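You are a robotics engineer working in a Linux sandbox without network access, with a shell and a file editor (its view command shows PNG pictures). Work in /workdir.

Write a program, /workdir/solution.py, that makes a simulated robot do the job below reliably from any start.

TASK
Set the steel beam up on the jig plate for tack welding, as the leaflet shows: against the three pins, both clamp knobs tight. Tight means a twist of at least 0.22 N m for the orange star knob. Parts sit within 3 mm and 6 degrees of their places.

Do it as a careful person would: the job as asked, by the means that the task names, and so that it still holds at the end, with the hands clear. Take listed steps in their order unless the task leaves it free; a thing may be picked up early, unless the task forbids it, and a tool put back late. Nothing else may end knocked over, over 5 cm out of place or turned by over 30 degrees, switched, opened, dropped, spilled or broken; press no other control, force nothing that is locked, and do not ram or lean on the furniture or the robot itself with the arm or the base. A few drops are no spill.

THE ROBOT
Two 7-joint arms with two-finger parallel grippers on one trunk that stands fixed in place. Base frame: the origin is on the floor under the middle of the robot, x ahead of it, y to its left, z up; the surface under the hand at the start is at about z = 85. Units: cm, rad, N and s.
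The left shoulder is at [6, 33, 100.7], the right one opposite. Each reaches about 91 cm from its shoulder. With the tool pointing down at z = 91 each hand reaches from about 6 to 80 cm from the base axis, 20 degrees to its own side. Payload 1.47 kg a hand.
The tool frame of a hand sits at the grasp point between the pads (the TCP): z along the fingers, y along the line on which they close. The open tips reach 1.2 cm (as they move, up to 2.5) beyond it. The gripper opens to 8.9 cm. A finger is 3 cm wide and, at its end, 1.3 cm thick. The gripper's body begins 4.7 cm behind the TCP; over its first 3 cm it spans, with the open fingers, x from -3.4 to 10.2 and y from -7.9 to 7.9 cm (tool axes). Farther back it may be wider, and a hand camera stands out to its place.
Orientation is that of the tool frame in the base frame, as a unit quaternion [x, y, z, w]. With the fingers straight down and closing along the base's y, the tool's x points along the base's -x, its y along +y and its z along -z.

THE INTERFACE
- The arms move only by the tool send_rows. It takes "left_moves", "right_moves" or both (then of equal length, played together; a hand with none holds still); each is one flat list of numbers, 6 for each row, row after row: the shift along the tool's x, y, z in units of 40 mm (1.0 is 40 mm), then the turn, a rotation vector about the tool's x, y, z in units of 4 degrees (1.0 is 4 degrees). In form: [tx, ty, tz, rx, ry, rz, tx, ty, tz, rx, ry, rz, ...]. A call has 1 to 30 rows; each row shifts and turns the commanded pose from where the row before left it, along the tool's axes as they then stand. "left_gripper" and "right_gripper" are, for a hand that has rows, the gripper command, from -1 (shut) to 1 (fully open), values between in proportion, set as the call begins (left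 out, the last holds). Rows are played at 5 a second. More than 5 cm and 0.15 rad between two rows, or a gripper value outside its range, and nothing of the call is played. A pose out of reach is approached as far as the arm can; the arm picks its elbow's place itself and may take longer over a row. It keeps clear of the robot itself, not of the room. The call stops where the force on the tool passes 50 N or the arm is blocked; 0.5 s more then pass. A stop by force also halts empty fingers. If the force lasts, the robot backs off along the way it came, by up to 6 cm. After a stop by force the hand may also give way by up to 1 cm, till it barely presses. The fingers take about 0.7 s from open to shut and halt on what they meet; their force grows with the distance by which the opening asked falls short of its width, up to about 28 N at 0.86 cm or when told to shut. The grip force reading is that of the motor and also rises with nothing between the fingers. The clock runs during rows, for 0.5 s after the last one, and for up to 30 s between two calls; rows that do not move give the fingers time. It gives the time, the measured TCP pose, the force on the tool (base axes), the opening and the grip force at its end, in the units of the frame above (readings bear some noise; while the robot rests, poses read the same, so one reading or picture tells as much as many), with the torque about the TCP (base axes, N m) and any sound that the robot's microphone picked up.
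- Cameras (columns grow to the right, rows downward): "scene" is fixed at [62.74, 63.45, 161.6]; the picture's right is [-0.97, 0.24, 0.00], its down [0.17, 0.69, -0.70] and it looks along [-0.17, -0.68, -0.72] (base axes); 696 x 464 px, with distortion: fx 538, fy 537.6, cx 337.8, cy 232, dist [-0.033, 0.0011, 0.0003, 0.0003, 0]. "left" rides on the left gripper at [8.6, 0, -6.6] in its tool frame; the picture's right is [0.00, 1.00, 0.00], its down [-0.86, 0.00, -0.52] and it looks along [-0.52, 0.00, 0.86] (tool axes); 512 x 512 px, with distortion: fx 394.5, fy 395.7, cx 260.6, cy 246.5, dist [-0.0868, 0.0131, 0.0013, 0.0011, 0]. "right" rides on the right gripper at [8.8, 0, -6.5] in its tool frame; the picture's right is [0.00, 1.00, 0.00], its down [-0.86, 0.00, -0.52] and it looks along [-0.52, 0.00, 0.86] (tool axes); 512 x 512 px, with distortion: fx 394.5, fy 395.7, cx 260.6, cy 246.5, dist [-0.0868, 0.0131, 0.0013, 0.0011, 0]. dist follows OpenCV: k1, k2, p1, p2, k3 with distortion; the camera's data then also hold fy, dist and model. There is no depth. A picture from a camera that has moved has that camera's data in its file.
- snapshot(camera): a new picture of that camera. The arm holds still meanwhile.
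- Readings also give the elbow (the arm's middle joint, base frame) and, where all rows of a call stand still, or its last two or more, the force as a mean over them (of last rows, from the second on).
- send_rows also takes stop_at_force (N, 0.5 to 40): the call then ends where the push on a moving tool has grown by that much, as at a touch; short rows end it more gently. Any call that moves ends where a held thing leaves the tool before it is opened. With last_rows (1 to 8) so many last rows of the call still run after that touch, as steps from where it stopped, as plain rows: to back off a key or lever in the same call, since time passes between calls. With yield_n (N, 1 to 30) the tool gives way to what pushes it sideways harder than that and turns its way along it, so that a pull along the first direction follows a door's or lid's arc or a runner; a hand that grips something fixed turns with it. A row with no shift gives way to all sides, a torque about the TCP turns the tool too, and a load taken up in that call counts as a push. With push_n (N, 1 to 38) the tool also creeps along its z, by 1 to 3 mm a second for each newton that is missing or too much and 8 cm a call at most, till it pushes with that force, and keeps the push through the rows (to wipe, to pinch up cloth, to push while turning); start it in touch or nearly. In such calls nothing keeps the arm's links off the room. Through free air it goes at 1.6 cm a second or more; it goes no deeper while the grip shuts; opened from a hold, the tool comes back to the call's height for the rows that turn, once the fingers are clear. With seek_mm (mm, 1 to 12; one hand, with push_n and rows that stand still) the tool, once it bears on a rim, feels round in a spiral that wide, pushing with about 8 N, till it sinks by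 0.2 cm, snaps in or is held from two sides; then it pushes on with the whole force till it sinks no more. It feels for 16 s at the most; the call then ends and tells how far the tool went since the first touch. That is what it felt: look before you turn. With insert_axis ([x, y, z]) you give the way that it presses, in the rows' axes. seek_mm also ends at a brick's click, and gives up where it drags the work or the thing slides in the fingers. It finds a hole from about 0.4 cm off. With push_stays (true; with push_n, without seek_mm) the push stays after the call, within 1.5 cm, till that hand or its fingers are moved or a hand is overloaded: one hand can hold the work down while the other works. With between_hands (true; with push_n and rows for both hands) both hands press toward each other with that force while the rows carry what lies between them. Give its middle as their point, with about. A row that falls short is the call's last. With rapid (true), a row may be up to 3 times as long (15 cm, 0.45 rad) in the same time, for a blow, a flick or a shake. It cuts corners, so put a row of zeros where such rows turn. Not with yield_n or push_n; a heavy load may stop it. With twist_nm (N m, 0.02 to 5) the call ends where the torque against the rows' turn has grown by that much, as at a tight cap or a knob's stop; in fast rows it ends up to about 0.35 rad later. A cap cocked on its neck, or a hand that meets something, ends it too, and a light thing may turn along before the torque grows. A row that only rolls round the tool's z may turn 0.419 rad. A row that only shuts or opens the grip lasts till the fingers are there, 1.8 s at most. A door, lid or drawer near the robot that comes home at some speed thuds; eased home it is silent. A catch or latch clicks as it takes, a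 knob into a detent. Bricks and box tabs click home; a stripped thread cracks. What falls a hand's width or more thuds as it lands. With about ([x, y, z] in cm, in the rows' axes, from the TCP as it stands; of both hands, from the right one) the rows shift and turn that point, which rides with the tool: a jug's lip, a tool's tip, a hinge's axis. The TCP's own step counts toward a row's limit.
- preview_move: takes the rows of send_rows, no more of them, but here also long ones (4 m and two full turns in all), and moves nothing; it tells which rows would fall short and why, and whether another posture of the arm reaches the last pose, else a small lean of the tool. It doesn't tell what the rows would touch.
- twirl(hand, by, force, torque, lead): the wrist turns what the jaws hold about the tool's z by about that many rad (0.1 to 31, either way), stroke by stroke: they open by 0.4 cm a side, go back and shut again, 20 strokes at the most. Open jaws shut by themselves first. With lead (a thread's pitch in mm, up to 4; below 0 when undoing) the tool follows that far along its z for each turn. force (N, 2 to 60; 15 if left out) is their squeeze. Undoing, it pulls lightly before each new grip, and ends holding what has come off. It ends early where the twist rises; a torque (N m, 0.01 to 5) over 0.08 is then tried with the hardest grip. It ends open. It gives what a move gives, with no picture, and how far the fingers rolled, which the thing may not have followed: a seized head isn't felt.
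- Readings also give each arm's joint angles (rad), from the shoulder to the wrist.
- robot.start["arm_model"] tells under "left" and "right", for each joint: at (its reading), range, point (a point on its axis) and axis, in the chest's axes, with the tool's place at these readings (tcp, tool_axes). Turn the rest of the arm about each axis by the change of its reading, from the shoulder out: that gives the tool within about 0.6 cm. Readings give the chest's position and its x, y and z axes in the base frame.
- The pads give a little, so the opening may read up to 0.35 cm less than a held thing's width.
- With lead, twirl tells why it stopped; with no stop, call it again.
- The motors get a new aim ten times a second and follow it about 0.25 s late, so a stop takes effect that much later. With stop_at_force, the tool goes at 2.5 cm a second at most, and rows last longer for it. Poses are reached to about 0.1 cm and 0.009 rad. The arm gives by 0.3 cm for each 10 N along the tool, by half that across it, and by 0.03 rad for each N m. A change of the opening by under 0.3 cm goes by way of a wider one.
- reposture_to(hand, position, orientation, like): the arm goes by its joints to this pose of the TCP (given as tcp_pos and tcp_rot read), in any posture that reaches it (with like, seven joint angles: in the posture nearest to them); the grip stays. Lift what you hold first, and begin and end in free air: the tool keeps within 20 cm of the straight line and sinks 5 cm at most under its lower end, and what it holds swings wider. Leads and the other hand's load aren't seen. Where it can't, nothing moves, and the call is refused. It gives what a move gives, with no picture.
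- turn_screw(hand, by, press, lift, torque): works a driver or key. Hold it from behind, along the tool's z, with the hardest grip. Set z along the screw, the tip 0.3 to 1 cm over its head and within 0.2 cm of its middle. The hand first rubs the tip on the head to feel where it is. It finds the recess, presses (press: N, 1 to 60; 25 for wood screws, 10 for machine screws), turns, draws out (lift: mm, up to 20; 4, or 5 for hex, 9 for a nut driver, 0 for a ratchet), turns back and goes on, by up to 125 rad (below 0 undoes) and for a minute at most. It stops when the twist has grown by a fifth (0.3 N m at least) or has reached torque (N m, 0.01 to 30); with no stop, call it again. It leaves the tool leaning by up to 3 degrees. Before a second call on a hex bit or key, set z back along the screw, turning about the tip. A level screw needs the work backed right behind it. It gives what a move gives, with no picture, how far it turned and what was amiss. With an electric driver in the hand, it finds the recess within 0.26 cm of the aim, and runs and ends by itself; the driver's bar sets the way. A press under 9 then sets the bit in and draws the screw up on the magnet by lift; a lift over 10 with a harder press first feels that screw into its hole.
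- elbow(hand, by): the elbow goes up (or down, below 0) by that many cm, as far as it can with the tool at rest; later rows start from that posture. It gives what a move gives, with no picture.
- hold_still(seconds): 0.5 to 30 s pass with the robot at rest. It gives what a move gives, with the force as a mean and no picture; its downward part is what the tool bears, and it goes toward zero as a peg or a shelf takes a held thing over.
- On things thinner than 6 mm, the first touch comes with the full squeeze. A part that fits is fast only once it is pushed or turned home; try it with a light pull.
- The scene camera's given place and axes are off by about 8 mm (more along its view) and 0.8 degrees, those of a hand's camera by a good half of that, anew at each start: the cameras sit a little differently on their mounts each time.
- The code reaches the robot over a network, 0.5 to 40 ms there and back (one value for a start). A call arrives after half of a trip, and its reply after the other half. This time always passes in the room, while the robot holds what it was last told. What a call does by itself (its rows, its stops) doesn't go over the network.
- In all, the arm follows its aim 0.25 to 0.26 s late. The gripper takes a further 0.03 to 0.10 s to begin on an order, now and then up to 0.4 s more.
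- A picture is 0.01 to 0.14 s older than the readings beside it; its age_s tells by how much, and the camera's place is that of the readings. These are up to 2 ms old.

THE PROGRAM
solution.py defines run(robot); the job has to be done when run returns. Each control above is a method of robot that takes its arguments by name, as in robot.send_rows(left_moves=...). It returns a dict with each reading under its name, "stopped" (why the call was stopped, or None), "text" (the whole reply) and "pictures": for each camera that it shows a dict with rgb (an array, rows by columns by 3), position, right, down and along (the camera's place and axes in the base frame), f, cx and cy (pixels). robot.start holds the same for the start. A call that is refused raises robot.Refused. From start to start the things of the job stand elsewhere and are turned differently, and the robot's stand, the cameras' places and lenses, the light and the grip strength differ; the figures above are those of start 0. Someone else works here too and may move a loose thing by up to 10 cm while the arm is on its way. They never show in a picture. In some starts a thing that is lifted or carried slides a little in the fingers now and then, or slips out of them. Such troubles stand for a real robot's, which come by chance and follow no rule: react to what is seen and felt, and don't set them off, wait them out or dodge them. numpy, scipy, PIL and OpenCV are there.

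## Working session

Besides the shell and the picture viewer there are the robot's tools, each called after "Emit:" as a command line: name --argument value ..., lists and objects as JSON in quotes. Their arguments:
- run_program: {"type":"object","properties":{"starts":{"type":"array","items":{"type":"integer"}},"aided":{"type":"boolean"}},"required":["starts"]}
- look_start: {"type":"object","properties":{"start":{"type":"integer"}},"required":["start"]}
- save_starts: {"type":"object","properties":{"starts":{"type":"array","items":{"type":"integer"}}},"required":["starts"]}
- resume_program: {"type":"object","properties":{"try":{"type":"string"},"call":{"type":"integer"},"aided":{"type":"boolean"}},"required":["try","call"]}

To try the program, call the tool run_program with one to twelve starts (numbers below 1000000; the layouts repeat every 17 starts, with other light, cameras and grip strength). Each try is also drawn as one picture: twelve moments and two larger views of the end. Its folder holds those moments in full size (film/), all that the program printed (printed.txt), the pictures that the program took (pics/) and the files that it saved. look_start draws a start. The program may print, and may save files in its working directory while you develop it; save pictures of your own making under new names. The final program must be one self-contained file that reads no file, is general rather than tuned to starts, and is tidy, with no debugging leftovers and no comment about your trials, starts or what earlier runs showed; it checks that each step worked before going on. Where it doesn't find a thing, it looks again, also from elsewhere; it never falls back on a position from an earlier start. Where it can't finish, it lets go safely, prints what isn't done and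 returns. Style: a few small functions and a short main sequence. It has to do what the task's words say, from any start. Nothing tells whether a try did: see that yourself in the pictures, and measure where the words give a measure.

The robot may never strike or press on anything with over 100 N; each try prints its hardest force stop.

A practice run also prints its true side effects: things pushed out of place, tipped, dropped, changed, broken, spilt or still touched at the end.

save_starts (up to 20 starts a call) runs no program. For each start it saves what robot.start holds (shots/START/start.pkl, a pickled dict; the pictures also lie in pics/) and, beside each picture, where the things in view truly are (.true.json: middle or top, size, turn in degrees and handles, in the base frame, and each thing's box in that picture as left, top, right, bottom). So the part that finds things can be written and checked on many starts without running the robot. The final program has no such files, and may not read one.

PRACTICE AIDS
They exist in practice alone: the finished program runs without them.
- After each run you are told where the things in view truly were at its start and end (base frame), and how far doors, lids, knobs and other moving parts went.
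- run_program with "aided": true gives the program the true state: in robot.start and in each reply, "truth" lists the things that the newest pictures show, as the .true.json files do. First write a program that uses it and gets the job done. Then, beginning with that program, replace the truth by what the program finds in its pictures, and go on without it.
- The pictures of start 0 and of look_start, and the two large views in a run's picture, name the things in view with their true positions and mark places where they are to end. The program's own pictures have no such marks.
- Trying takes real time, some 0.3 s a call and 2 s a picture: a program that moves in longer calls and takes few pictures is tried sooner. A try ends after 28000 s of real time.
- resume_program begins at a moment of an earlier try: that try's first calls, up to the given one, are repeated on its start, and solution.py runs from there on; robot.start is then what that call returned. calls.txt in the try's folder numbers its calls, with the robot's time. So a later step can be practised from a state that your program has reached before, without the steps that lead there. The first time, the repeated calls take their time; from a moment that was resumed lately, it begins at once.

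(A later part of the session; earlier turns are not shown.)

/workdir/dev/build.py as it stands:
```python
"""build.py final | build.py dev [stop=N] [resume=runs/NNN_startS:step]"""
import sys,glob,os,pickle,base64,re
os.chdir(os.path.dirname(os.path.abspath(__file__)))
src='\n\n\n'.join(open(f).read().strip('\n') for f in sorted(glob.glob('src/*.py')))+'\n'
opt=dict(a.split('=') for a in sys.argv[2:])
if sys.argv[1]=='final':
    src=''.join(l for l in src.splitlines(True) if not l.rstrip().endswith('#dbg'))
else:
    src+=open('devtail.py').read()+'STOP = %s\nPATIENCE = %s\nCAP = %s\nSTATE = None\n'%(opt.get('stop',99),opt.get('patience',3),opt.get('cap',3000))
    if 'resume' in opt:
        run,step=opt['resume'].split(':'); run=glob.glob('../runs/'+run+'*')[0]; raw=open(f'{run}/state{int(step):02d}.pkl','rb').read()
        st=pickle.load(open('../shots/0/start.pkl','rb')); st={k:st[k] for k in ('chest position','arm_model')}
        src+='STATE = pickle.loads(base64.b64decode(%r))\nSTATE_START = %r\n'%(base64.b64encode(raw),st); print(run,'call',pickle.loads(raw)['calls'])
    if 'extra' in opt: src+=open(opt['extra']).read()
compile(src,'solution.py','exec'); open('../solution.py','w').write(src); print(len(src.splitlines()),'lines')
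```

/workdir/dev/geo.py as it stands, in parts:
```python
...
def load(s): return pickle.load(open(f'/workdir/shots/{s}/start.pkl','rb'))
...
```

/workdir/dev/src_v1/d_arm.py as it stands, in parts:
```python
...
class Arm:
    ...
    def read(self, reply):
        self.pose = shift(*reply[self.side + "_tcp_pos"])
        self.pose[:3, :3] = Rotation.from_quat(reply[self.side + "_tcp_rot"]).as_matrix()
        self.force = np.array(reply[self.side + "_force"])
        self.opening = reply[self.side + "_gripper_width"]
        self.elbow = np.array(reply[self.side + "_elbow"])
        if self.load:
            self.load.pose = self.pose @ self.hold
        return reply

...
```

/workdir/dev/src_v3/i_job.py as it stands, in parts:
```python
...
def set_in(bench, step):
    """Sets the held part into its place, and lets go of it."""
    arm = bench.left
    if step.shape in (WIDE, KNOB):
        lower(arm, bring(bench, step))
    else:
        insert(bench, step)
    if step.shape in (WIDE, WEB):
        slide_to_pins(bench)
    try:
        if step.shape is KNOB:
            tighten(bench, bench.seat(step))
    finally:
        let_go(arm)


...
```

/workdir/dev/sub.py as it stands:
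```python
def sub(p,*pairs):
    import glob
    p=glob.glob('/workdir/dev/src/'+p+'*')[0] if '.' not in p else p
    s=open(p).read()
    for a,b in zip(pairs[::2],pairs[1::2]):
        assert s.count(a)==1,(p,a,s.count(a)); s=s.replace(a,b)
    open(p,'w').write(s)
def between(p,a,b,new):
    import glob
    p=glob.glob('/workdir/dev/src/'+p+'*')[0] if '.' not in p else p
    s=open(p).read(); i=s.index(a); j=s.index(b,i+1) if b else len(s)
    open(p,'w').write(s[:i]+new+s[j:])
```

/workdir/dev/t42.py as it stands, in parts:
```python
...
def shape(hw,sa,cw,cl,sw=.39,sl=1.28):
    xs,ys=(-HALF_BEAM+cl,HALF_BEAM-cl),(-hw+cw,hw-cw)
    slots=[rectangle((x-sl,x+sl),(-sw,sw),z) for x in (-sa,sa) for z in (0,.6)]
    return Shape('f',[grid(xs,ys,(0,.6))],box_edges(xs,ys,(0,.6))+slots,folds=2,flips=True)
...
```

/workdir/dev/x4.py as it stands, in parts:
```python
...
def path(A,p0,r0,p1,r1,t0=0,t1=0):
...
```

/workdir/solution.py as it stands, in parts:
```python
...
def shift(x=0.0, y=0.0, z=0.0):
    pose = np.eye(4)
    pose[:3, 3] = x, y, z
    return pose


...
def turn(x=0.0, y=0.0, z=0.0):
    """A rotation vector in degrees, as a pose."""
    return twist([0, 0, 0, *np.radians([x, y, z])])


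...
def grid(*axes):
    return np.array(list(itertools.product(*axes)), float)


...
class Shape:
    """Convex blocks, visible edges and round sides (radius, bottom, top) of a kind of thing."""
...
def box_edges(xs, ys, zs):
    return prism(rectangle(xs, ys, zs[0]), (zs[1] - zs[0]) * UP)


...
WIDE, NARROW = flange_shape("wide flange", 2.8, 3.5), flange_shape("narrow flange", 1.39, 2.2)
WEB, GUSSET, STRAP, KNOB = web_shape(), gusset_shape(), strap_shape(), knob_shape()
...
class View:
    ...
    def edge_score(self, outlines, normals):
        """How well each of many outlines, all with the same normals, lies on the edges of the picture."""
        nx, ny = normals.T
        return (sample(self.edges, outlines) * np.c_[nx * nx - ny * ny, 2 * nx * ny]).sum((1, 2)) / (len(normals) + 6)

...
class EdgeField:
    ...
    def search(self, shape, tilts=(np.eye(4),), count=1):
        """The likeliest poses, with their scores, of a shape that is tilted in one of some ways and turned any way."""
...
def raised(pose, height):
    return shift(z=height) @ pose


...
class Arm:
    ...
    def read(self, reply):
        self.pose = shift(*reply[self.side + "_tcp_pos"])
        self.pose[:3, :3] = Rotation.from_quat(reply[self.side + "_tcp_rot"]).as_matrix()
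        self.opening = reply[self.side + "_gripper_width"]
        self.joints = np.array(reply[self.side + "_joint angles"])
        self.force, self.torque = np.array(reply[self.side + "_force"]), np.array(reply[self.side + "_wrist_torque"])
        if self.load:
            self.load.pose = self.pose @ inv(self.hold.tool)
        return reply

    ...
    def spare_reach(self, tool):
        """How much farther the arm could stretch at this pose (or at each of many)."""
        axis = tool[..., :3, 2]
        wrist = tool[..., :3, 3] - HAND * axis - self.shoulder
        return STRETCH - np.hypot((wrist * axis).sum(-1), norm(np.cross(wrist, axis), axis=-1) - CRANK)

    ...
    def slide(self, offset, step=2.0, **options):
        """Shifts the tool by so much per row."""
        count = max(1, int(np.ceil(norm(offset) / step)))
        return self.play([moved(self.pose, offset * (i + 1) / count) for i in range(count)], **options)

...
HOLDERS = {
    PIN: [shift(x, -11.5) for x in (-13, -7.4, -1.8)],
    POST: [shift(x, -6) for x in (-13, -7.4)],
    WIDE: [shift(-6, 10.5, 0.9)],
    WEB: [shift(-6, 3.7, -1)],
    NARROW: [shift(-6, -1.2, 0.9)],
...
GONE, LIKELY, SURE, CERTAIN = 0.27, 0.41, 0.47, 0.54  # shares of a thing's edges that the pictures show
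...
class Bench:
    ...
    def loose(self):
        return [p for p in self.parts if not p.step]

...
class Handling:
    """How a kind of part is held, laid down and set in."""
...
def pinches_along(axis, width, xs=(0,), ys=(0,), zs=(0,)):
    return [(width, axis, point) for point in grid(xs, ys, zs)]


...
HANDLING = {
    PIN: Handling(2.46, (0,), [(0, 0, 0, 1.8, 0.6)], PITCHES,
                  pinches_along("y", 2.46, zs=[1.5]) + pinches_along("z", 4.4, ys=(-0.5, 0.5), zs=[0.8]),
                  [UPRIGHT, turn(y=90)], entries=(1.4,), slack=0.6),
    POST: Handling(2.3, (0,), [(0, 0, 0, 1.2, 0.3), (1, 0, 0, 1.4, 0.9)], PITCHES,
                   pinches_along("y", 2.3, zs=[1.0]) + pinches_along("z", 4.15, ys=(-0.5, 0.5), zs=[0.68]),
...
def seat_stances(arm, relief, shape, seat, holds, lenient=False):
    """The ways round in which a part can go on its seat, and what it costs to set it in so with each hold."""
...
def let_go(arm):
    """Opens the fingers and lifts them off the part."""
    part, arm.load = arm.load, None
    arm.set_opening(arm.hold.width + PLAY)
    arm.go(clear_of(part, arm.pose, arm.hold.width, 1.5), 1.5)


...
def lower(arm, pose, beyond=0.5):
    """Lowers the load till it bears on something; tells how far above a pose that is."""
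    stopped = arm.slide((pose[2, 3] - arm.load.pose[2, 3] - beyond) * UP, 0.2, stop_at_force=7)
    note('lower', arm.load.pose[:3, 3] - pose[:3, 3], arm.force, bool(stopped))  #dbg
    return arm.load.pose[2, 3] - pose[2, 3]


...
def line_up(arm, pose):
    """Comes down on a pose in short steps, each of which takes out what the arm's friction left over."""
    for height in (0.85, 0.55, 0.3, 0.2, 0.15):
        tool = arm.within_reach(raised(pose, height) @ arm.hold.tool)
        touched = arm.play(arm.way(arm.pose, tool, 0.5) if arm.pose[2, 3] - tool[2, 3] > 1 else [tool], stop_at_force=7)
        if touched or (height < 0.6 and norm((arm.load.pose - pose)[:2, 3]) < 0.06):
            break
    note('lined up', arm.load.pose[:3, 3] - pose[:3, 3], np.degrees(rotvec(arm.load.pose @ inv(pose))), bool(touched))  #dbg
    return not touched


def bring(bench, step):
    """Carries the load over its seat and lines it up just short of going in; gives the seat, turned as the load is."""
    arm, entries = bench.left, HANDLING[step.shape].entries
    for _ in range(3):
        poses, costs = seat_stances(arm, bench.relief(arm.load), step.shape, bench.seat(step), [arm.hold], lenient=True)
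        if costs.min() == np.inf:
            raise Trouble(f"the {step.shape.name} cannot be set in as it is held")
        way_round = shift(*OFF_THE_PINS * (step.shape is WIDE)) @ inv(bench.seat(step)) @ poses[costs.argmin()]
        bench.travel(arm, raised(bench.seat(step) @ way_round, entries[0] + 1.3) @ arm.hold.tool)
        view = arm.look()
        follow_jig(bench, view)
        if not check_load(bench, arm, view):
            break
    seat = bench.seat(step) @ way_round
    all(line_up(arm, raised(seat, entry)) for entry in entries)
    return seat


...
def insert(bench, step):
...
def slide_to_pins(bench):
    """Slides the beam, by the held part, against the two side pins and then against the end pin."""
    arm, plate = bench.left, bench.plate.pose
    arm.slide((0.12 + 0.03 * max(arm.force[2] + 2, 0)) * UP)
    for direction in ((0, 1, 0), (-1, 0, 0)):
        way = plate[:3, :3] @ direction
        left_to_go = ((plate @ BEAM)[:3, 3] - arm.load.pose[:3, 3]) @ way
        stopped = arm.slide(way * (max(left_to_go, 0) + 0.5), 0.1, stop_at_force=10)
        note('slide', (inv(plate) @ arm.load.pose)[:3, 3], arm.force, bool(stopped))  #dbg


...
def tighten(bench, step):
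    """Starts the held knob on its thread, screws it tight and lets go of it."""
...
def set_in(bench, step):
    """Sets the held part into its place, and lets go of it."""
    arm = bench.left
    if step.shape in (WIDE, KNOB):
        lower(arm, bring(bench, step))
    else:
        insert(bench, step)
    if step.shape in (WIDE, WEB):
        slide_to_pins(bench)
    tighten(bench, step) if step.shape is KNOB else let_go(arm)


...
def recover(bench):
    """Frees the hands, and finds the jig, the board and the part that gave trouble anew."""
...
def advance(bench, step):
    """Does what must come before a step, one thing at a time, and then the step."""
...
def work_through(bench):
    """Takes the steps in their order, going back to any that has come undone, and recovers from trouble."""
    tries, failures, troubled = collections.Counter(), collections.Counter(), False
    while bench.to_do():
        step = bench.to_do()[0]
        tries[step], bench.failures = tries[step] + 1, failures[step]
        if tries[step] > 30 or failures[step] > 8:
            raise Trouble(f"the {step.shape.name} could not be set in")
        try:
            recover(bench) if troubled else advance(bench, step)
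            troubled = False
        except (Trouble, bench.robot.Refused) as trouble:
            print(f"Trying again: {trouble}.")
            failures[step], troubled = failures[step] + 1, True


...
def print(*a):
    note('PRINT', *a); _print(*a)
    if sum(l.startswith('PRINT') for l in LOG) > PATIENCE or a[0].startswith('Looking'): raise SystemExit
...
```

Emit:
run_program --starts '[124,123,125,126,128,130]'

```text
start 124: the program ran to its end; ended at 1369 s after 681 calls; force stops 1, the hardest at 50 N; side effects: none; picture: runs/028_start124/film.png
truly, at the start (base frame, cm): jig plate middle [78.0, 17.1, 87.8], turned 133.0 degrees; black locating pin middle [62.9, 8.5, 87.8], turned -135.0 degrees; black locating pin middle [59.0, 4.5, 87.8], turned -135.0 degrees; black locating pin middle [55.0, 0.6, 87.8], turned -135.0 degrees; wide flange middle [73.5, -12.0, 88.2], turned -135.0 degrees; notched web middle [68.7, -7.2, 88.2], turned -135.0 degrees; blued gusset middle [63.6, -21.2, 87.6], turned -45.0 degrees; blued gusset middle [60.1, -24.7, 87.6], turned -45.0 degrees; narrow flange middle [65.3, -3.7, 88.2], turned -135.0 degrees; silver heel post middle [66.8, 4.6, 87.7], turned -135.0 degrees; gold clamp strap middle [55.5, -13.1, 88.2], turned -135.0 degrees; silver heel post middle [62.9, 0.6, 87.7], turned -135.0 degrees; gold clamp strap middle [52.0, -16.6, 88.2], turned -135.0 degrees; orange star knob middle [50.1, -4.8, 88.3], turned -135.0 degrees; orange star knob middle [45.3, -9.6, 88.3], turned -135.0 degrees; jig parts board middle [61.9, -8.8, 86.7], turned -135.0 degrees
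truly, at the end (base frame, cm): jig plate middle [76.8, 15.9, 87.8], turned 132.0 degrees; black locating pin middle [74.6, 7.1, 87.7], turned -154.0 degrees; black locating pin middle [67.8, 14.6, 87.7], turned -127.0 degrees; black locating pin middle [81.6, 6.8, 87.7], turned -152.0 degrees; wide flange middle [74.3, 13.5, 87.2], turned -48.0 degrees; notched web middle [74.2, 13.5, 89.7], turned 132.0 degrees; blued gusset middle [79.2, 8.0, 89.7], turned 42.0 degrees; blued gusset middle [69.3, 19.0, 89.7], turned 42.0 degrees; narrow flange middle [74.2, 13.6, 92.2], turned 132.0 degrees; silver heel post middle [85.7, 17.2, 87.6], turned -123.0 degrees; gold clamp strap middle [82.7, 14.4, 88.7], turned 133.0 degrees; silver heel post middle [79.0, 24.7, 87.6], turned -106.0 degrees; gold clamp strap middle [76.0, 22.0, 88.7], turned 132.0 degrees; orange star knob middle [82.0, 13.9, 91.2], turned 25.0 degrees; orange star knob middle [75.3, 21.3, 91.2], turned 56.0 degrees
truly, parts that move: teaching monitor turns from -8 (shut) to 3 (open) degrees: 0 at the start, 0 to 0 on the way, 0 at the end
The beam is set up against the pins and both knobs are tight.
end t 1369.50 calls 681 real 2599.45 cpu 172.48

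start 123: the program ran to its end; ended at 1002 s after 359 calls; force stops 0; side effects: none; picture: runs/028_start123/film.png
truly, at the start (base frame, cm): jig plate middle [74.2, 3.5, 87.8], turned -135.0 degrees; black locating pin middle [52.3, -2.1, 87.8], turned -135.0 degrees; black locating pin middle [48.4, -6.1, 87.8], turned -135.0 degrees; black locating pin middle [44.4, -10.0, 87.8], turned -135.0 degrees; wide flange middle [62.9, -22.6, 88.2], turned -135.0 degrees; notched web middle [58.1, -17.8, 88.2], turned -135.0 degrees; blued gusset middle [53.0, -31.8, 87.6], turned -45.0 degrees; blued gusset middle [49.5, -35.3, 87.6], turned -45.0 degrees; narrow flange middle [54.7, -14.3, 88.2], turned -135.0 degrees; silver heel post middle [56.2, -6.0, 87.7], turned -135.0 degrees; gold clamp strap middle [44.9, -23.7, 88.2], turned -135.0 degrees; silver heel post middle [52.3, -10.0, 87.7], turned -135.0 degrees; gold clamp strap middle [41.4, -27.2, 88.2], turned -135.0 degrees; orange star knob middle [39.5, -15.4, 88.3], turned -135.0 degrees; orange star knob middle [34.7, -20.2, 88.3], turned -135.0 degrees; jig parts board middle [51.3, -19.4, 86.7], turned -135.0 degrees
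truly, at the end (base frame, cm): jig plate middle [70.0, 7.9, 87.8], turned -138.0 degrees; black locating pin middle [78.7, 5.6, 87.7], turned -64.0 degrees; black locating pin middle [71.2, -1.0, 87.7], turned -125.0 degrees; black locating pin middle [79.1, 12.7, 87.7], turned -77.0 degrees; wide flange middle [72.3, 5.4, 87.2], turned 42.0 degrees; notched web middle [72.3, 5.4, 89.7], turned -138.0 degrees; blued gusset middle [77.8, 10.4, 89.7], turned -47.0 degrees; blued gusset middle [66.8, 0.5, 89.7], turned -47.0 degrees; narrow flange middle [72.3, 5.5, 92.2], turned -138.0 degrees; silver heel post middle [68.7, 16.9, 87.6], turned -109.0 degrees; gold clamp strap middle [71.4, 13.8, 88.7], turned -138.0 degrees; silver heel post middle [61.3, 10.2, 87.6], turned -108.0 degrees; gold clamp strap middle [64.0, 7.3, 88.7], turned -138.0 degrees; orange star knob middle [72.1, 13.1, 91.2], turned 77.0 degrees; orange star knob middle [64.6, 6.5, 91.2], turned 66.0 degrees
truly, parts that move: teaching monitor turns from -8 (shut) to 3 (open) degrees: 0 at the start, 0 to 0 on the way, 0 at the end
Trying again: the gusset slipped from the fingers.
The beam is set up against the pins and both knobs are tight.
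end t 1002.20 calls 359 real 2006.63 cpu 167.57

start 125: the program ran to its end; ended at 1007 s after 355 calls; force stops 0; side effects: none; picture: runs/028_start125/film.png
truly, at the start (base frame, cm): jig plate middle [73.9, 14.1, 87.8], turned 59.0 degrees; black locating pin middle [52.3, 5.0, 87.8], turned -135.0 degrees; black locating pin middle [48.4, 1.0, 87.8], turned -135.0 degrees; black locating pin middle [44.4, -3.0, 87.8], turned -135.0 degrees; wide flange middle [62.9, -15.5, 88.2], turned -135.0 degrees; notched web middle [58.1, -10.7, 88.2], turned -135.0 degrees; blued gusset middle [53.0, -24.7, 87.6], turned -45.0 degrees; blued gusset middle [49.5, -28.3, 87.6], turned -45.0 degrees; narrow flange middle [54.7, -7.3, 88.2], turned -135.0 degrees; silver heel post middle [56.2, 1.1, 87.7], turned -135.0 degrees; gold clamp strap middle [44.9, -16.6, 88.2], turned -135.0 degrees; silver heel post middle [52.3, -2.9, 87.7], turned -135.0 degrees; gold clamp strap middle [41.4, -20.2, 88.2], turned -135.0 degrees; orange star knob middle [39.7, -6.8, 88.3], turned 27.0 degrees; orange star knob middle [32.8, -14.1, 88.3], turned 172.0 degrees; jig parts board middle [51.3, -12.4, 86.7], turned -135.0 degrees
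truly, at the end (base frame, cm): jig plate middle [68.3, 17.3, 87.8], turned 53.0 degrees; black locating pin middle [59.3, 17.8, 87.7], turned -130.0 degrees; black locating pin middle [65.2, 25.8, 87.7], turned -115.0 degrees; black locating pin middle [60.3, 10.7, 87.7], turned -113.0 degrees; wide flange middle [65.4, 19.3, 87.2], turned -126.0 degrees; notched web middle [65.5, 19.3, 89.7], turned -126.0 degrees; blued gusset middle [61.1, 13.4, 89.7], turned -36.0 degrees; blued gusset middle [69.8, 25.3, 89.7], turned -36.0 degrees; narrow flange middle [65.4, 19.4, 92.2], turned -126.0 degrees; silver heel post middle [71.3, 8.8, 87.6], turned -128.0 degrees; gold clamp strap middle [68.0, 11.3, 88.7], turned 53.0 degrees; silver heel post middle [77.3, 16.8, 87.6], turned -97.0 degrees; gold clamp strap middle [74.0, 19.3, 88.7], turned 54.0 degrees; orange star knob middle [67.3, 11.8, 91.2], turned 171.0 degrees; orange star knob middle [73.3, 19.8, 91.2], turned 81.0 degrees
truly, parts that move: teaching monitor turns from -8 (shut) to 3 (open) degrees: 0 at the start, 0 to 0 on the way, 0 at the end
Trying again: the narrow flange slipped from the fingers.
The beam is set up against the pins and both knobs are tight.
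end t 1006.50 calls 355 real 2007.26 cpu 164.52

start 126: the program ran to its end; ended at 907 s after 305 calls; force stops 0; side effects: none; picture: runs/028_start126/film.png
truly, at the start (base frame, cm): jig plate middle [72.3, 33.9, 87.8], turned 39.0 degrees; black locating pin middle [52.3, 26.2, 87.8], turned -135.0 degrees; black locating pin middle [48.4, 22.2, 87.8], turned -135.0 degrees; black locating pin middle [44.4, 18.3, 87.8], turned -135.0 degrees; wide flange middle [62.9, 5.7, 88.2], turned -135.0 degrees; notched web middle [58.1, 10.5, 88.2], turned -135.0 degrees; blued gusset middle [53.0, -3.5, 87.6], turned -45.0 degrees; blued gusset middle [49.5, -7.1, 87.6], turned -45.0 degrees; narrow flange middle [54.7, 13.9, 88.2], turned -135.0 degrees; silver heel post middle [56.2, 22.3, 87.7], turned -135.0 degrees; gold clamp strap middle [44.9, 4.6, 88.2], turned -135.0 degrees; silver heel post middle [52.3, 18.3, 87.7], turned -135.0 degrees; gold clamp strap middle [39.4, 0.6, 87.8], turned 41.0 degrees; orange star knob middle [39.5, 12.9, 88.3], turned -135.0 degrees; orange star knob middle [34.6, 8.1, 88.3], turned -135.0 degrees; jig parts board middle [51.3, 8.8, 86.7], turned -135.0 degrees
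truly, at the end (base frame, cm): jig plate middle [69.1, 35.3, 87.8], turned 35.0 degrees; black locating pin middle [60.7, 38.6, 87.7], turned -111.0 degrees; black locating pin middle [68.9, 44.4, 87.7], turned -114.0 degrees; black locating pin middle [59.5, 31.6, 87.7], turned -111.0 degrees; wide flange middle [67.0, 38.1, 87.2], turned 35.0 degrees; notched web middle [67.0, 38.1, 89.7], turned -145.0 degrees; blued gusset middle [61.0, 33.9, 89.7], turned -55.0 degrees; blued gusset middle [73.1, 42.4, 89.7], turned -54.0 degrees; narrow flange middle [67.0, 38.1, 92.2], turned 35.0 degrees; silver heel post middle [69.4, 26.3, 87.6], turned -129.0 degrees; gold clamp strap middle [67.1, 29.6, 88.7], turned 35.0 degrees; silver heel post middle [77.6, 32.1, 87.6], turned -116.0 degrees; gold clamp strap middle [75.3, 35.4, 88.7], turned 35.0 degrees; orange star knob middle [66.5, 30.4, 91.2], turned 88.0 degrees; orange star knob middle [74.7, 36.2, 91.2], turned 45.0 degrees
truly, parts that move: teaching monitor turns from -8 (shut) to 3 (open) degrees: 0 at the start, 0 to 0 on the way, 0 at the end
The beam is set up against the pins and both knobs are tight.
end t 907.10 calls 305 real 1919.76 cpu 151.62

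start 128: the program ran to its end; ended at 906 s after 324 calls; force stops 0; side effects: none; picture: runs/028_start128/film.png
truly, at the start (base frame, cm): jig plate middle [74.8, 19.4, 87.8], turned 74.0 degrees; black locating pin middle [52.3, 12.0, 87.8], turned -135.0 degrees; black locating pin middle [48.4, 8.1, 87.8], turned -135.0 degrees; black locating pin middle [44.4, 4.1, 87.8], turned -135.0 degrees; wide flange middle [62.9, -8.5, 88.2], turned -135.0 degrees; notched web middle [58.1, -3.7, 88.2], turned -135.0 degrees; blued gusset middle [53.0, -17.7, 87.6], turned -45.0 degrees; blued gusset middle [49.5, -21.2, 87.6], turned -45.0 degrees; narrow flange middle [54.7, -0.2, 88.2], turned -135.0 degrees; silver heel post middle [56.2, 8.1, 87.7], turned -135.0 degrees; gold clamp strap middle [44.9, -9.6, 88.2], turned -135.0 degrees; silver heel post middle [52.3, 4.2, 87.7], turned -135.0 degrees; gold clamp strap middle [41.4, -13.1, 88.2], turned -135.0 degrees; orange star knob middle [40.9, 0.6, 88.3], turned 26.0 degrees; orange star knob middle [34.6, -6.1, 88.3], turned -135.0 degrees; jig parts board middle [51.3, -5.3, 86.7], turned -135.0 degrees
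truly, at the end (base frame, cm): jig plate middle [68.9, 22.5, 87.8], turned 61.0 degrees; black locating pin middle [59.9, 21.8, 87.7], turned -120.0 degrees; black locating pin middle [64.8, 30.5, 87.7], turned -108.0 degrees; black locating pin middle [61.9, 15.0, 87.7], turned -120.0 degrees; wide flange middle [65.9, 24.1, 87.2], turned -119.0 degrees; notched web middle [65.9, 24.1, 89.7], turned -119.0 degrees; blued gusset middle [62.3, 17.7, 89.7], turned -28.0 degrees; blued gusset middle [69.5, 30.6, 89.7], turned -29.0 degrees; narrow flange middle [65.9, 24.1, 92.2], turned -119.0 degrees; silver heel post middle [73.0, 14.4, 87.6], turned -120.0 degrees; gold clamp strap middle [69.5, 16.4, 88.7], turned 61.0 degrees; silver heel post middle [77.9, 23.2, 87.6], turned -89.0 degrees; gold clamp strap middle [74.3, 25.2, 88.7], turned 61.0 degrees; orange star knob middle [68.7, 16.9, 91.2], turned -106.0 degrees; orange star knob middle [73.6, 25.6, 91.2], turned 44.0 degrees
truly, parts that move: teaching monitor turns from -8 (shut) to 3 (open) degrees: 0 at the start, 0 to 0 on the way, 0 at the end
The beam is set up against the pins and both knobs are tight.
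end t 906.40 calls 324 real 1872.33 cpu 136.30

start 130: the program ran to its end; ended at 879 s after 310 calls; force stops 0; side effects: none; picture: runs/028_start130/film.png
truly, at the start (base frame, cm): jig plate middle [63.6, 14.2, 87.8], turned -46.0 degrees; black locating pin middle [45.3, 5.0, 87.8], turned -135.0 degrees; black locating pin middle [41.3, 1.0, 87.8], turned -135.0 degrees; black locating pin middle [37.3, -3.0, 87.8], turned -135.0 degrees; wide flange middle [55.9, -15.5, 88.2], turned -135.0 degrees; notched web middle [51.1, -10.7, 88.2], turned -135.0 degrees; blued gusset middle [46.0, -24.7, 87.6], turned -45.0 degrees; blued gusset middle [42.4, -28.3, 87.6], turned -45.0 degrees; narrow flange middle [47.6, -7.3, 88.2], turned -135.0 degrees; silver heel post middle [70.9, -2.7, 87.1], turned -51.0 degrees; gold clamp strap middle [37.9, -16.6, 88.2], turned -135.0 degrees; silver heel post middle [45.2, -2.9, 87.7], turned -135.0 degrees; gold clamp strap middle [34.3, -20.2, 88.2], turned -135.0 degrees; orange star knob middle [39.5, -7.3, 88.3], turned -151.0 degrees; orange star knob middle [29.4, -10.5, 88.3], turned 174.0 degrees; jig parts board middle [44.2, -12.4, 86.7], turned -135.0 degrees
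truly, at the end (base frame, cm): jig plate middle [63.6, 14.2, 87.8], turned -46.0 degrees; black locating pin middle [65.5, 23.0, 87.7], turned -103.0 degrees; black locating pin middle [72.4, 15.8, 87.7], turned -105.0 degrees; black locating pin middle [58.4, 23.2, 87.7], turned -90.0 degrees; wide flange middle [66.0, 16.7, 87.2], turned -46.0 degrees; notched web middle [66.0, 16.7, 89.7], turned -46.0 degrees; blued gusset middle [60.9, 22.1, 89.7], turned 44.0 degrees; blued gusset middle [71.1, 11.4, 89.7], turned 44.0 degrees; narrow flange middle [66.0, 16.8, 92.2], turned 134.0 degrees; silver heel post middle [61.6, 5.4, 87.6], turned -49.0 degrees; gold clamp strap middle [57.7, 15.4, 88.7], turned -46.0 degrees; silver heel post middle [54.7, 12.6, 87.6], turned -122.0 degrees; gold clamp strap middle [64.5, 8.1, 88.7], turned -46.0 degrees; orange star knob middle [58.3, 16.1, 91.2], turned 12.0 degrees; orange star knob middle [65.2, 8.9, 91.2], turned 8.0 degrees
truly, parts that move: teaching monitor turns from -8 (shut) to 3 (open) degrees: 0 at the start, 0 to 0 on the way, 0 at the end
The beam is set up against the pins and both knobs are tight.
end t 879.10 calls 310 real 1829.10 cpu 153.27
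```

```bash
cd /workdir/dev; ls ../runs | tail -7; ls ../runs/028_start124 | grep -v '^o[0-9]\|^state'; grep -n -m3 -B6 'hardest at 50' ../runs/028_start124/log.txt | head -12 | sed 's/ J\[[^]]*\]//' | cut -c1-330; ./lg 028_start124 '=== step 4' '=== step 5' 200 | grep -A4 '^take web'; grep -h '^final' ../runs/02[78]_*/log.txt; tail -c 600 ../runs/028_start124/printed.txt
```

```text
027_start116
028_start123
028_start124
028_start125
028_start126
028_start128
028_start130
calls.txt
film
film.png
log.txt
pics
printed.txt
solution.py
262-verify star knob 0 0.00
263-pull ((-5 -2.50) [-1.41  0.51  0.  ]) expect [75.74 16.38 86.91] 132.29
264-travel 6 103.37
265-      #96 t254.8 send_rows n7 {'left_gripper': -0.4606741573033708} p[81.69, 13.99, 94.78] F[-0.5, 0.3, 0.1] T[-0.01, 0.01, 0.01] w2.36 e111 stops so far: 2
266-      #97 t257.1 send_rows n8 {'stop_at_force': 8} p[81.89, 13.87, 90.77] F[0.5, -1.2, -0.2] T[-0.01, 0.0, -0.03] w2.36 e112 stops so far: 2
267-      #98 t258.9 send_rows n6 {} p[80.46, 14.15, 92.0] F[31.7, -9.8, 3.4] T[-0.17, -0.5, -0.09] w2.97 e116 stops so far: 2
268:      #99 t260.0 send_rows n3 {} p[80.15, 14.24, 92.12] F[-1.1, -0.2, 0.1] T[-0.01, -0.02, -0.02] w3.06 e116 stops so far: 3, the hardest at 50 N | stopped in row 3 (left hand): the force on the tool passed its limit at 50 N (the readings are from after the stop); the commanded pose is now the measured one
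269-pulled [-1.1 -0.2  0.1] [-1.74  0.37  1.35] [ 80.15  14.24  92.12  -6.18 -22.35  83.39]
270:      #100 t260.9 send_rows n2 {} p[80.95, 13.98, 92.08] F[0.6, 0.2, 0.3] T[0.01, 0.03, -0.05] w3.06 e115 stops so far: 3, the hardest at 50 N
271:      #101 t262.3 send_rows n4 {} p[81.07, 13.92, 97.08] F[-0.1, 0.1, -0.3] T[0.01, -0.02, -0.01] w3.06 e116 stops so far: 3, the hardest at 50 N
take web [0.   0.01 0.  ] 0.79
#187 t440.4 n12 {'stop_at_force': 8} p[67.92, -6.82, 90.33] F[-0.3, 0.6, 0.4] T[-0.01, 0.01, 0.0] w1.78 e113 stops so far: 3, the hardest at 50 N
#188 t441.2 n1 {} p[68.1, -6.86, 90.5] F[-0.4, 0.3, -1.2] T[-0.01, 0.0, 0.02] w1.78 e113 stops so far: 3, the hardest at 50 N
#189 t442.3 n1 {'g': -1.0} p[68.15, -6.88, 90.54] F[3.0, -3.0, 0.5] T[0.19, 0.19, -0.01] w0.61 e112 stops so far: 3, the hardest at 50 N
gripped [-0.    0.07  0.04] 0.61 [ 3.  -3.   0.5] False
final (0.79 0.80 0.79 0.63 0.68 0.76 0.73 0.82 0.43 0.62 0.65 0.71 0.80 0.77) 0.04
final (0.83 0.84 0.73 0.66 0.70 0.86 0.64 0.85 0.48 0.55 0.69 0.59 0.81 0.80) 0.08
final (0.83 0.80 0.75 0.61 0.66 0.53 0.53 0.65 0.82 0.81 0.75 0.67 0.71 0.71) 0.05
final (0.70 0.69 0.74 0.64 0.67 0.62 0.68 0.55 0.40 0.60 0.62 0.65 0.81 0.70) 0.09
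final (0.83 0.63 0.63 0.63 0.74 0.45 0.92 0.49 0.61 0.56 0.72 0.79 0.75 0.71) 0.09
final (0.72 0.78 0.73 0.69 0.75 0.50 0.73 0.42 0.59 0.73 0.60 0.83 0.78 0.69) 0.03
final (0.78 0.83 0.77 0.59 0.64 0.84 0.62 0.64 0.61 0.55 0.57 0.87 0.79 0.44) 0.18
final (0.76 0.78 0.70 0.51 0.65 0.73 0.58 0.61 0.58 0.70 0.64 0.60 0.81 0.80) 0.04
final (0.78 0.73 0.68 0.61 0.69 0.74 0.51 0.62 0.42 0.72 0.76 0.80 0.75 0.91) 0.07
final (0.81 0.70 0.88 0.49 0.63 0.76 0.49 0.58 0.60 0.57 0.66 0.73 0.75 0.54) 0.04
final (0.72 0.74 0.56 0.60 0.73 0.74 0.48 0.94 0.61 0.40 0.50 0.64 0.71 0.79) 0.14
final (0.79 0.64 0.80 0.60 0.67 0.59 0.75 0.43 0.50 0.58 0.58 0.79 0.80 0.58) 0.12
The beam is set up against the pins and both knobs are tight.
end t 1369.50 calls 681 real 2599.45 cpu 172.48
```

View /workdir/runs/028_start124/film.png

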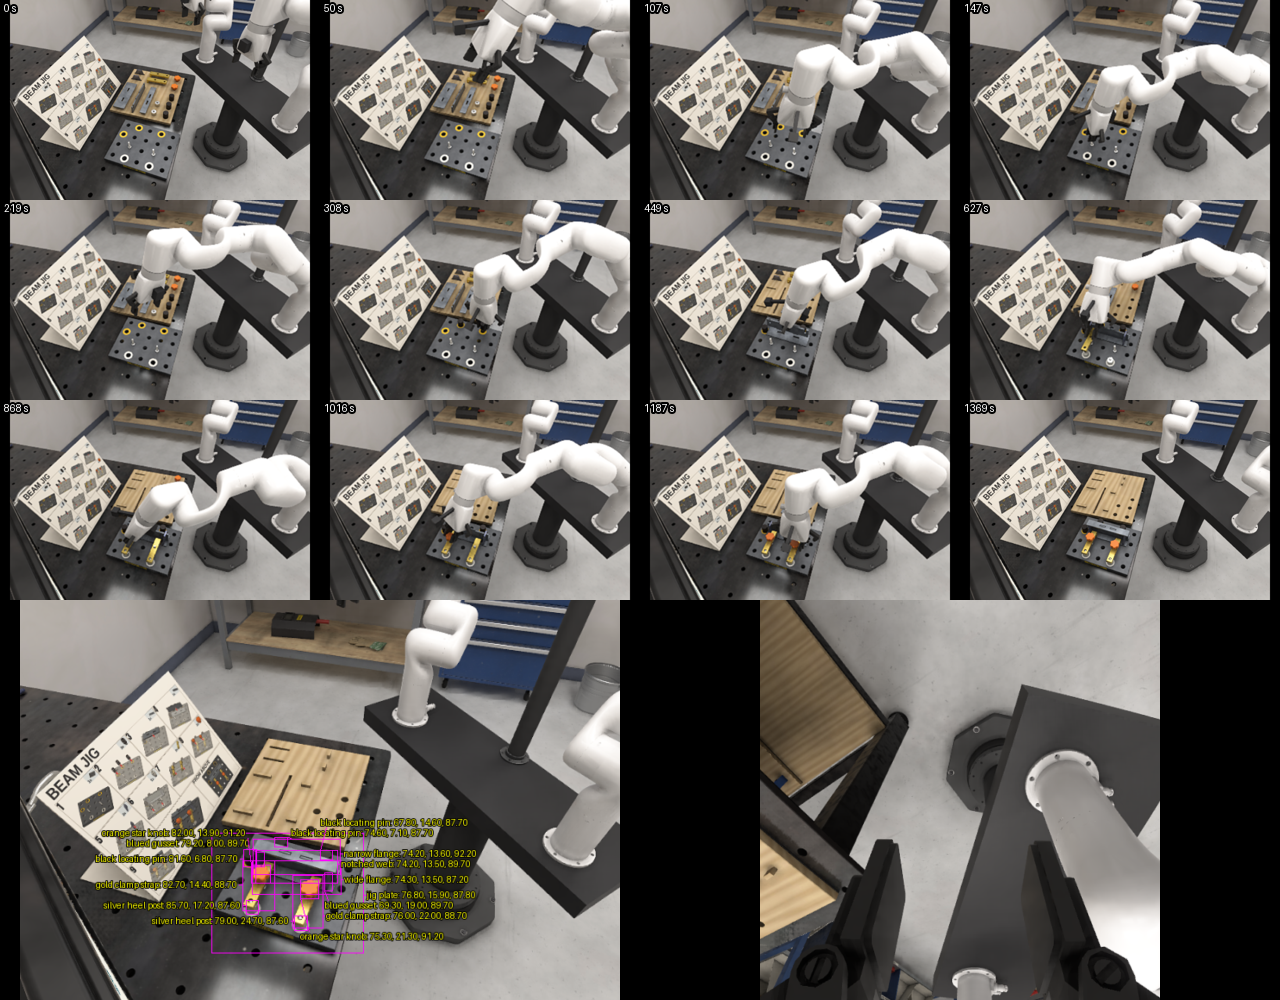

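```bash
cd /workdir/dev; cp -r src src_v7; python build.py final; cat > lint.py <<'E'
import ast, re, collections
s = open('/workdir/solution.py').read(); t = ast.parse(s)
for i, l in enumerate(s.splitlines(), 1):
    if len(l) > 124: print('LONG', i, len(l), l.strip()[:200])
    if re.search(r'dbg|note\(|show\(|open\(|pickle|TODO', l) and 'view.shows' not in l: print('LEFT', i, l)
names = collections.Counter(n.id for n in ast.walk(t) if isinstance(n, ast.Name) and isinstance(n.ctx, ast.Load))
attrs = collections.Counter(n.attr for n in ast.walk(t) if isinstance(n, ast.Attribute) and isinstance(n.ctx, ast.Load))
for n in ast.walk(t):
    if isinstance(n, (ast.FunctionDef, ast.ClassDef)) and not names[n.name] and not attrs[n.name] and not n.name.startswith('__'): print('UNUSED def', n.name)
    if isinstance(n, ast.Attribute) and isinstance(n.ctx, ast.Store) and not attrs[n.attr]: print('UNUSED attr', n.attr, n.lineno)
    if isinstance(n, ast.FunctionDef):
        loads = {m.id for m in ast.walk(n) if isinstance(m, ast.Name) and isinstance(m.ctx, ast.Load)}
        for v in {m.id for m in ast.walk(n) if isinstance(m, ast.Name) and isinstance(m.ctx, ast.Store)} | {a.arg for a in n.args.args}:
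            if v not in loads and v not in ('_', 'self'): print('UNUSED local', n.name, v)
        if n.end_lineno - n.lineno > 26: print('BIG', n.name, n.end_lineno - n.lineno + 1)
for n in t.body:
    if isinstance(n, ast.Assign):
        for m in ast.walk(n):
            if isinstance(m, ast.Name) and isinstance(m.ctx, ast.Store) and not names[m.id]: print('UNUSED const', m.id)
print([l.strip() for l in s.splitlines() if '#' in l and '-----' not in l])
E
python lint.py; ./lg 028_start124 | grep '^pull \|^relocate jig.* 0\.[6-9]' | head -16; ./lg 027_start107 | grep '^pull \|^relocate jig.* 0\.[6-9]' | head -14
```

```text
2026 lines
LONG 53 133 return np.asarray(points, float) @ pose[..., :3, :3].swapaxes(-1, -2) + (pose[:3, 3] if pose.ndim == 2 else pose[:, None, :3, 3])
LONG 210 127 return Shape(name, [grid(*half, (0, 0.6))], box_edges(*half - 0.05 * np.sign(half), (0, 0.6)) + slots, folds=2, flips=True)
LONG 438 125 return offsets[np.argmax(self.edge_score(pixels + offsets[:, None], normals) - 0.02 * norm(offsets, axis=1) / reach)]
LONG 1070 130 for centres, wanted, sides, least in ((places, HOLDERS, 4, SURE), (squares, shapes, 4, LIKELY), (squares, shapes, 5, LIKELY)):
LONG 1204 129 WIDE: Handling(5.6, (0,), [(abs(x) + cost, x, 0, 0.3, low) for x in (0, -1.5, 1.5) for cost, low in ((0, -0.45), (3, 0.06))],
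LONG 1218 125 pinches_along("x", 2.16, ys=(-4.8, -0.9), zs=[0.5]) + pinches_along("z", 1.0, ys=(-4.8, -0.9), zs=[0.5]),
LONG 1223 131 NARROW: Handling(2.78, (0,), [(abs(x), x, 0, 0.3, -0.5) for x in (0, -1.5, 1.5)] + [(1, 0, 0, 0.3, 0.06)], (0, 7, -7, 14, -14),
LONG 1314 125 pose = shift(*bench.dice.uniform(-14, 14, 2)) @ turn(z=15 * bench.dice.integers(24)) @ rests[len(spots) % len(rests)]
LONG 1348 130 costs = costs + (awry / 40) ** 2 + (swing / 120) ** 2 + 100 * ((awry > 65) | (swing > 130) | (arm.spare_reach(tools) < 2))
LONG 1409 126 return doubt + [[stances(arm, relief, p @ shape.symmetries, holds, rise).min(0) for arm in bench.arms] for p in poses]
LONG 1415 128 onward[0] = np.where([hold.final for hold in holds], seat_stances(bench.left, relief, shape, seat, holds)[1].min(0), np.inf)
LONG 1621 132 poses, lean = raised(step.place, HANDLING[step.shape].entries[0] + 0.4) @ step.shape.symmetries, 1 if step.shape is KNOB else 27
LONG 1681 126 """The pose of the hand round the top of a stud, with a pad toward the pull and leaning as far as the whole pull needs."""
LONG 1933 127 part = bench.at_work = min((p for p in bench.loose() if p.shape is step.shape), key=lambda p: norm((p.pose - seat)[:3, 3]))
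BIG align 40
BIG plan_move 32
UNUSED local lower stopped
UNUSED local slide_to_pins stopped
UNUSED def run
UNUSED attr torque 667
['step: object = None  # the step by which it was set into the jig', 'final: bool = False  # whether the part can be set into the jig like this', 'rough: bool = False  # whether the part may have turned between the pads', "ROUND = (80, 180, 280)  # the hand's rolls for views from three sides", "GONE, LIKELY, SURE, CERTAIN = 0.27, 0.41, 0.47, 0.54  # shares of a thing's edges that the pictures show", 'PLAY = 1.2  # how much wider than a part the fingers open', "pinches: list  # from above, each as a cost, a point between the pads and the fingertips' least height", 'others: list  # from any side, each as a width, the axis along which the fingers close and a point', 'rests: list  # the tilts in which it lies still', 'entries: tuple  # the heights above its seat at which it must be in line', 'slack: float = 0.2  # from how far above its seat it sinks in by itself', 'short: float = 0.0  # how far above its seat the fingers must let go', 'sways: tuple = (0,)  # how far it can lean in its holder', "HOOK = 2.4  # the fingers' opening round a stud", "LEAD = 0.125  # of the studs' thread, per turn", 'TIGHT = 0.35  # N m']
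pull ((-5 -2.50) [-1.41 -0.51  0.  ]) expect [76.64 16.79 86.91] 130.65
relocate jig plate [77.4  16.76 86.91] 131.76 0.95
pull ((5 -2.50) [-1.15 -0.96  0.  ]) expect [76.56 15.89 86.91] 135.12
relocate jig plate [76.66 16.44 86.91] 134.28 0.95
pull ((-5 -2.50) [0.26 1.48 0.  ]) expect [76.81 17.58 86.91] 137.90
relocate jig plate [76.9  17.38 86.91] 137.04 0.97
pull ((-5 -2.50) [-1.15 -0.96  0.  ]) expect [75.84 16.7  86.91] 133.95
relocate jig plate [76.56 16.92 86.91] 135.62 0.98
pull ((-5 -2.50) [-1.15 -0.96  0.  ]) expect [75.52 16.25 86.91] 132.49
relocate jig plate [76.13 16.43 86.91] 134.06 0.98
pull ((5 -2.50) [ 2.3  -1.93  0.  ]) expect [78.04 14.4  86.91] 129.99
relocate jig plate [77.15 15.86 86.91] 132.36 0.97
pull ((-5 -2.50) [-1.41  0.51  0.  ]) expect [75.74 16.38 86.91] 132.29
relocate jig plate [76.75 15.94 86.91] 132.33 0.96
relocate jig plate [76.73 15.94 86.91] 132.39 0.87
relocate jig plate [76.72 15.93 86.91] 132.35 0.79
pull ((-5 -2.50) [-1.41 -0.51  0.  ]) expect [76.65 16.75 86.9 ] 130.56
relocate jig plate [77.41 16.77 86.9 ] 131.70 0.95
pull ((5 -2.50) [-0.75 -1.3   0.  ]) expect [76.9  15.54 86.9 ] 134.33
relocate jig plate [76.87 16.23 86.9 ] 133.52 0.94
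pull ((5 -2.50) [1.15 0.96 0.  ]) expect [77.7  17.11 86.9 ] 130.18
relocate jig plate [77.39 16.61 86.9 ] 131.96 0.95
pull ((-5 -2.50) [ 0.26 -1.48  0.  ]) expect [77.77 15.41 86.9 ] 128.87
relocate jig plate [77.45 16.29 86.9 ] 131.32 0.96
pull ((5 -2.50) [-1.15 -0.96  0.  ]) expect [76.62 15.42 86.9 ] 134.66
relocate jig plate [76.82 16.08 86.9 ] 133.56 0.95
pull ((-5 -2.50) [0.26 1.48 0.  ]) expect [76.97 17.22 86.9 ] 137.18
relocate jig plate [76.95 16.83 86.9 ] 135.89 0.97
pull ((-5 -2.50) [-1.15 -0.96  0.  ]) expect [75.91 16.16 86.9 ] 132.77
relocate jig plate [76.51 16.26 86.9 ] 134.05 0.96
```

```bash
cd /workdir/dev; cp ../solution.py /tmp/before.py; cat > /tmp/e.py <<'E'
import sys; sys.path.insert(0,'/workdir/dev')
from sub import *
sub('a_', '''    return np.asarray(points, float) @ pose[..., :3, :3].swapaxes(-1, -2) + (pose[:3, 3] if pose.ndim == 2 else pose[:, None, :3, 3])''',
 '''    place = pose[:3, 3] if pose.ndim == 2 else pose[:, None, :3, 3]
    return np.asarray(points, float) @ pose[..., :3, :3].swapaxes(-1, -2) + place''')
sub('b_', '''    return Shape(name, [grid(*half, (0, 0.6))], box_edges(*half - 0.05 * np.sign(half), (0, 0.6)) + slots, folds=2, flips=True)''',
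 '''    edges = box_edges(*half - 0.05 * np.sign(half), (0, 0.6)) + slots
    return Shape(name, [grid(*half, (0, 0.6))], edges, folds=2, flips=True)''')
sub('c_', '''        return offsets[np.argmax(self.edge_score(pixels + offsets[:, None], normals) - 0.02 * norm(offsets, axis=1) / reach)]''',
 '''        scores = self.edge_score(pixels + offsets[:, None], normals)
        return offsets[np.argmax(scores - 0.02 * norm(offsets, axis=1) / reach)]''')
sub('d_', '''        self.force, self.torque = np.array(reply[self.side + "_force"]), np.array(reply[self.side + "_wrist_torque"])
''', '''        self.force = np.array(reply[self.side + "_force"])
        self.torque = np.array(reply[self.side + "_wrist_torque"])  #dbg
''')
sub('e_', '''    for centres, wanted, sides, least in ((places, HOLDERS, 4, SURE), (squares, shapes, 4, LIKELY), (squares, shapes, 5, LIKELY)):''',
 '''    rounds = (places, HOLDERS, 4, SURE), (squares, shapes, 4, LIKELY), (squares, shapes, 5, LIKELY)
    for centres, wanted, sides, least in rounds:''')
sub('f_', '''    WIDE: Handling(5.6, (0,), [(abs(x) + cost, x, 0, 0.3, low) for x in (0, -1.5, 1.5) for cost, low in ((0, -0.45), (3, 0.06))],
''', '''    WIDE: Handling(5.6, (0,),
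                   [(abs(x) + cost, x, 0, 0.3, low) for x in (0, -1.5, 1.5) for cost, low in ((0, -0.45), (3, 0.06))],
''', '''ys=(-4.8, -0.9), zs=[0.5]) + pinches_along("z", 1.0''', '''ys=(-4.8, -0.9), zs=[0.5])
                    + pinches_along("z", 1.0''',
 '''+ [(1, 0, 0, 0.3, 0.06)], (0, 7, -7, 14, -14),''', '''+ [(1, 0, 0, 0.3, 0.06)],
                     (0, 7, -7, 14, -14),''',
 '''        pose = shift(*bench.dice.uniform(-14, 14, 2)) @ turn(z=15 * bench.dice.integers(24)) @ rests[len(spots) % len(rests)]''',
 '''        rest = rests[len(spots) % len(rests)]
        pose = shift(*bench.dice.uniform(-14, 14, 2)) @ turn(z=15 * bench.dice.integers(24)) @ rest''',
 '''        costs = costs + (awry / 40) ** 2 + (swing / 120) ** 2 + 100 * ((awry > 65) | (swing > 130) | (arm.spare_reach(tools) < 2))''',
 '''        barred = (awry > 65) | (swing > 130) | (arm.spare_reach(tools) < 2)
        costs = costs + (awry / 40) ** 2 + (swing / 120) ** 2 + 100 * barred''',
 '''rise).min(0) for arm in bench.arms] for p in poses]''', '''rise).min(0) for arm in bench.arms]
                        for p in poses]''',
 '''    onward[0] = np.where([hold.final for hold in holds], seat_stances(bench.left, relief, shape, seat, holds)[1].min(0), np.inf)''',
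 '''    setting_in = seat_stances(bench.left, relief, shape, seat, holds)[1].min(0)
    onward[0] = np.where([hold.final for hold in holds], setting_in, np.inf)''')
sub('g_', '''    stopped = arm.slide((pose[2, 3]''', '''    arm.slide((pose[2, 3]''', '''arm.load.pose[:3, 3] - pose[:3, 3], arm.force, bool(stopped))''', '''arm.load.pose[:3, 3] - pose[:3, 3], arm.force)''')
sub('h_', '''    poses, lean = raised(step.place, HANDLING[step.shape].entries[0] + 0.4) @ step.shape.symmetries, 1 if step.shape is KNOB else 27''',
 '''    poses = raised(step.place, HANDLING[step.shape].entries[0] + 0.4) @ step.shape.symmetries
    lean = 1 if step.shape is KNOB else 27''',
 '''The pose of the hand round the top of a stud, with a pad toward the pull and leaning as far as the whole pull needs.''',
 '''The hand's pose round the top of a stud: a pad toward the pull, leaning as far as the whole pull needs.''')
sub('i_', '''        stopped = arm.slide(way *''', '''        arm.slide(way *''', '''arm.load.pose)[:3, 3], arm.force, bool(stopped))''', '''arm.load.pose)[:3, 3], arm.force)''',
 '''    part = bench.at_work = min((p for p in bench.loose() if p.shape is step.shape), key=lambda p: norm((p.pose - seat)[:3, 3]))''',
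 '''    of_its_kind = [part for part in bench.loose() if part.shape is step.shape]
    part = bench.at_work = min(of_its_kind, key=lambda p: norm((p.pose - seat)[:3, 3]))''',
 '''    tighten(bench, step) if step.shape is KNOB else let_go(arm)''', '''    if step.shape is KNOB:
        tighten(bench, step)
    else:
        let_go(arm)''',
 '''    all(line_up(arm, raised(seat, entry)) for entry in entries)
''', '''    for entry in entries:
        if not line_up(arm, raised(seat, entry)):
            break
''', '''each of which takes out what the arm's friction left over."""''', '''which take out the arm's friction; tells whether it met nothing."""''',
 '''            recover(bench) if troubled else advance(bench, step)
''', '''            if troubled:
                recover(bench)
            else:
                advance(bench, step)
''')
E
python /tmp/e.py; python build.py final; sed -i 's/> 124/> 120/' lint.py; python lint.py | grep -v "^\['"
```

```text
2047 lines
LONG 758 122 self.read(self.robot.reposture_to(hand=self.side, position=self.pose[:3, 3].tolist(), like=list(map(float, like)),
LONG 1035 122 """Fits a loose part's pose to views from three sides, at rest if that fits nearly as well; tells how well it fits."""
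LONG 1043 123 fits.append((bench.score([part], views), 0.14 if mismatch(part.shape, part.pose, free) < 0.3 else 0.06, part.pose))
LONG 1049 121 """Examines the likeliest places of the missing parts round a point; gives those left in doubt, with their scores."""
LONG 1156 122 """Finds the plate and the beam on it anew, forgets the parts that are gone from their places, and gives the views."""
LONG 1248 124 pads = carry(tool, grid(np.arange(-1.5, 1.6, 0.3), [width / 2 - 0.25, 0.25 - width / 2], [tip_depth(width) - 0.45]))
LONG 1308 121 costs += np.array([np.inf, 0.6, 0.3, 0.1, 0])[sixths(costs)] + [8 * (hold.tool[2, 2] > -0.998) for hold in holds]
LONG 1318 123 holes = Relief(Thing(s, board @ holder) for s in (PIN, POST, WEB, GUSSET) for holder in HOLDERS[s] if shape.radius < 4)
LONG 1372 123 best = min(best, (cost + effort + 2 * max(0, 1.2 - room), Handover(taking, poses)), key=lambda b: b[0])
LONG 1398 123 pinches = [straddle(part, relief, moved(above, -4 * UP) @ turn(z=spin), band) for spin in range(-150, 151, 15)]
LONG 1412 123 Gives the arm, its hold, the part's pose as it is taken, and what follows: nothing, a handover, or a spot to lay it on.
LONG 1522 122 """How strongly a view speaks for a held part's pose; edges along the pads, which a slide hardly moves, count less."""
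LONG 1694 121 tools = [shift(*stud) @ turn(z=np.degrees(np.arctan2(pull[1], pull[0])) + side) @ DOWN @ shift(z=1 - tip_depth(HOOK))
LONG 1856 122 stopped = arm.read(arm.robot.twirl(hand=arm.side, by=31, force=25, torque=TIGHT, lead=10 * LEAD))["stopped"] or ""
BIG align 40
BIG plan_move 34
UNUSED def run
```

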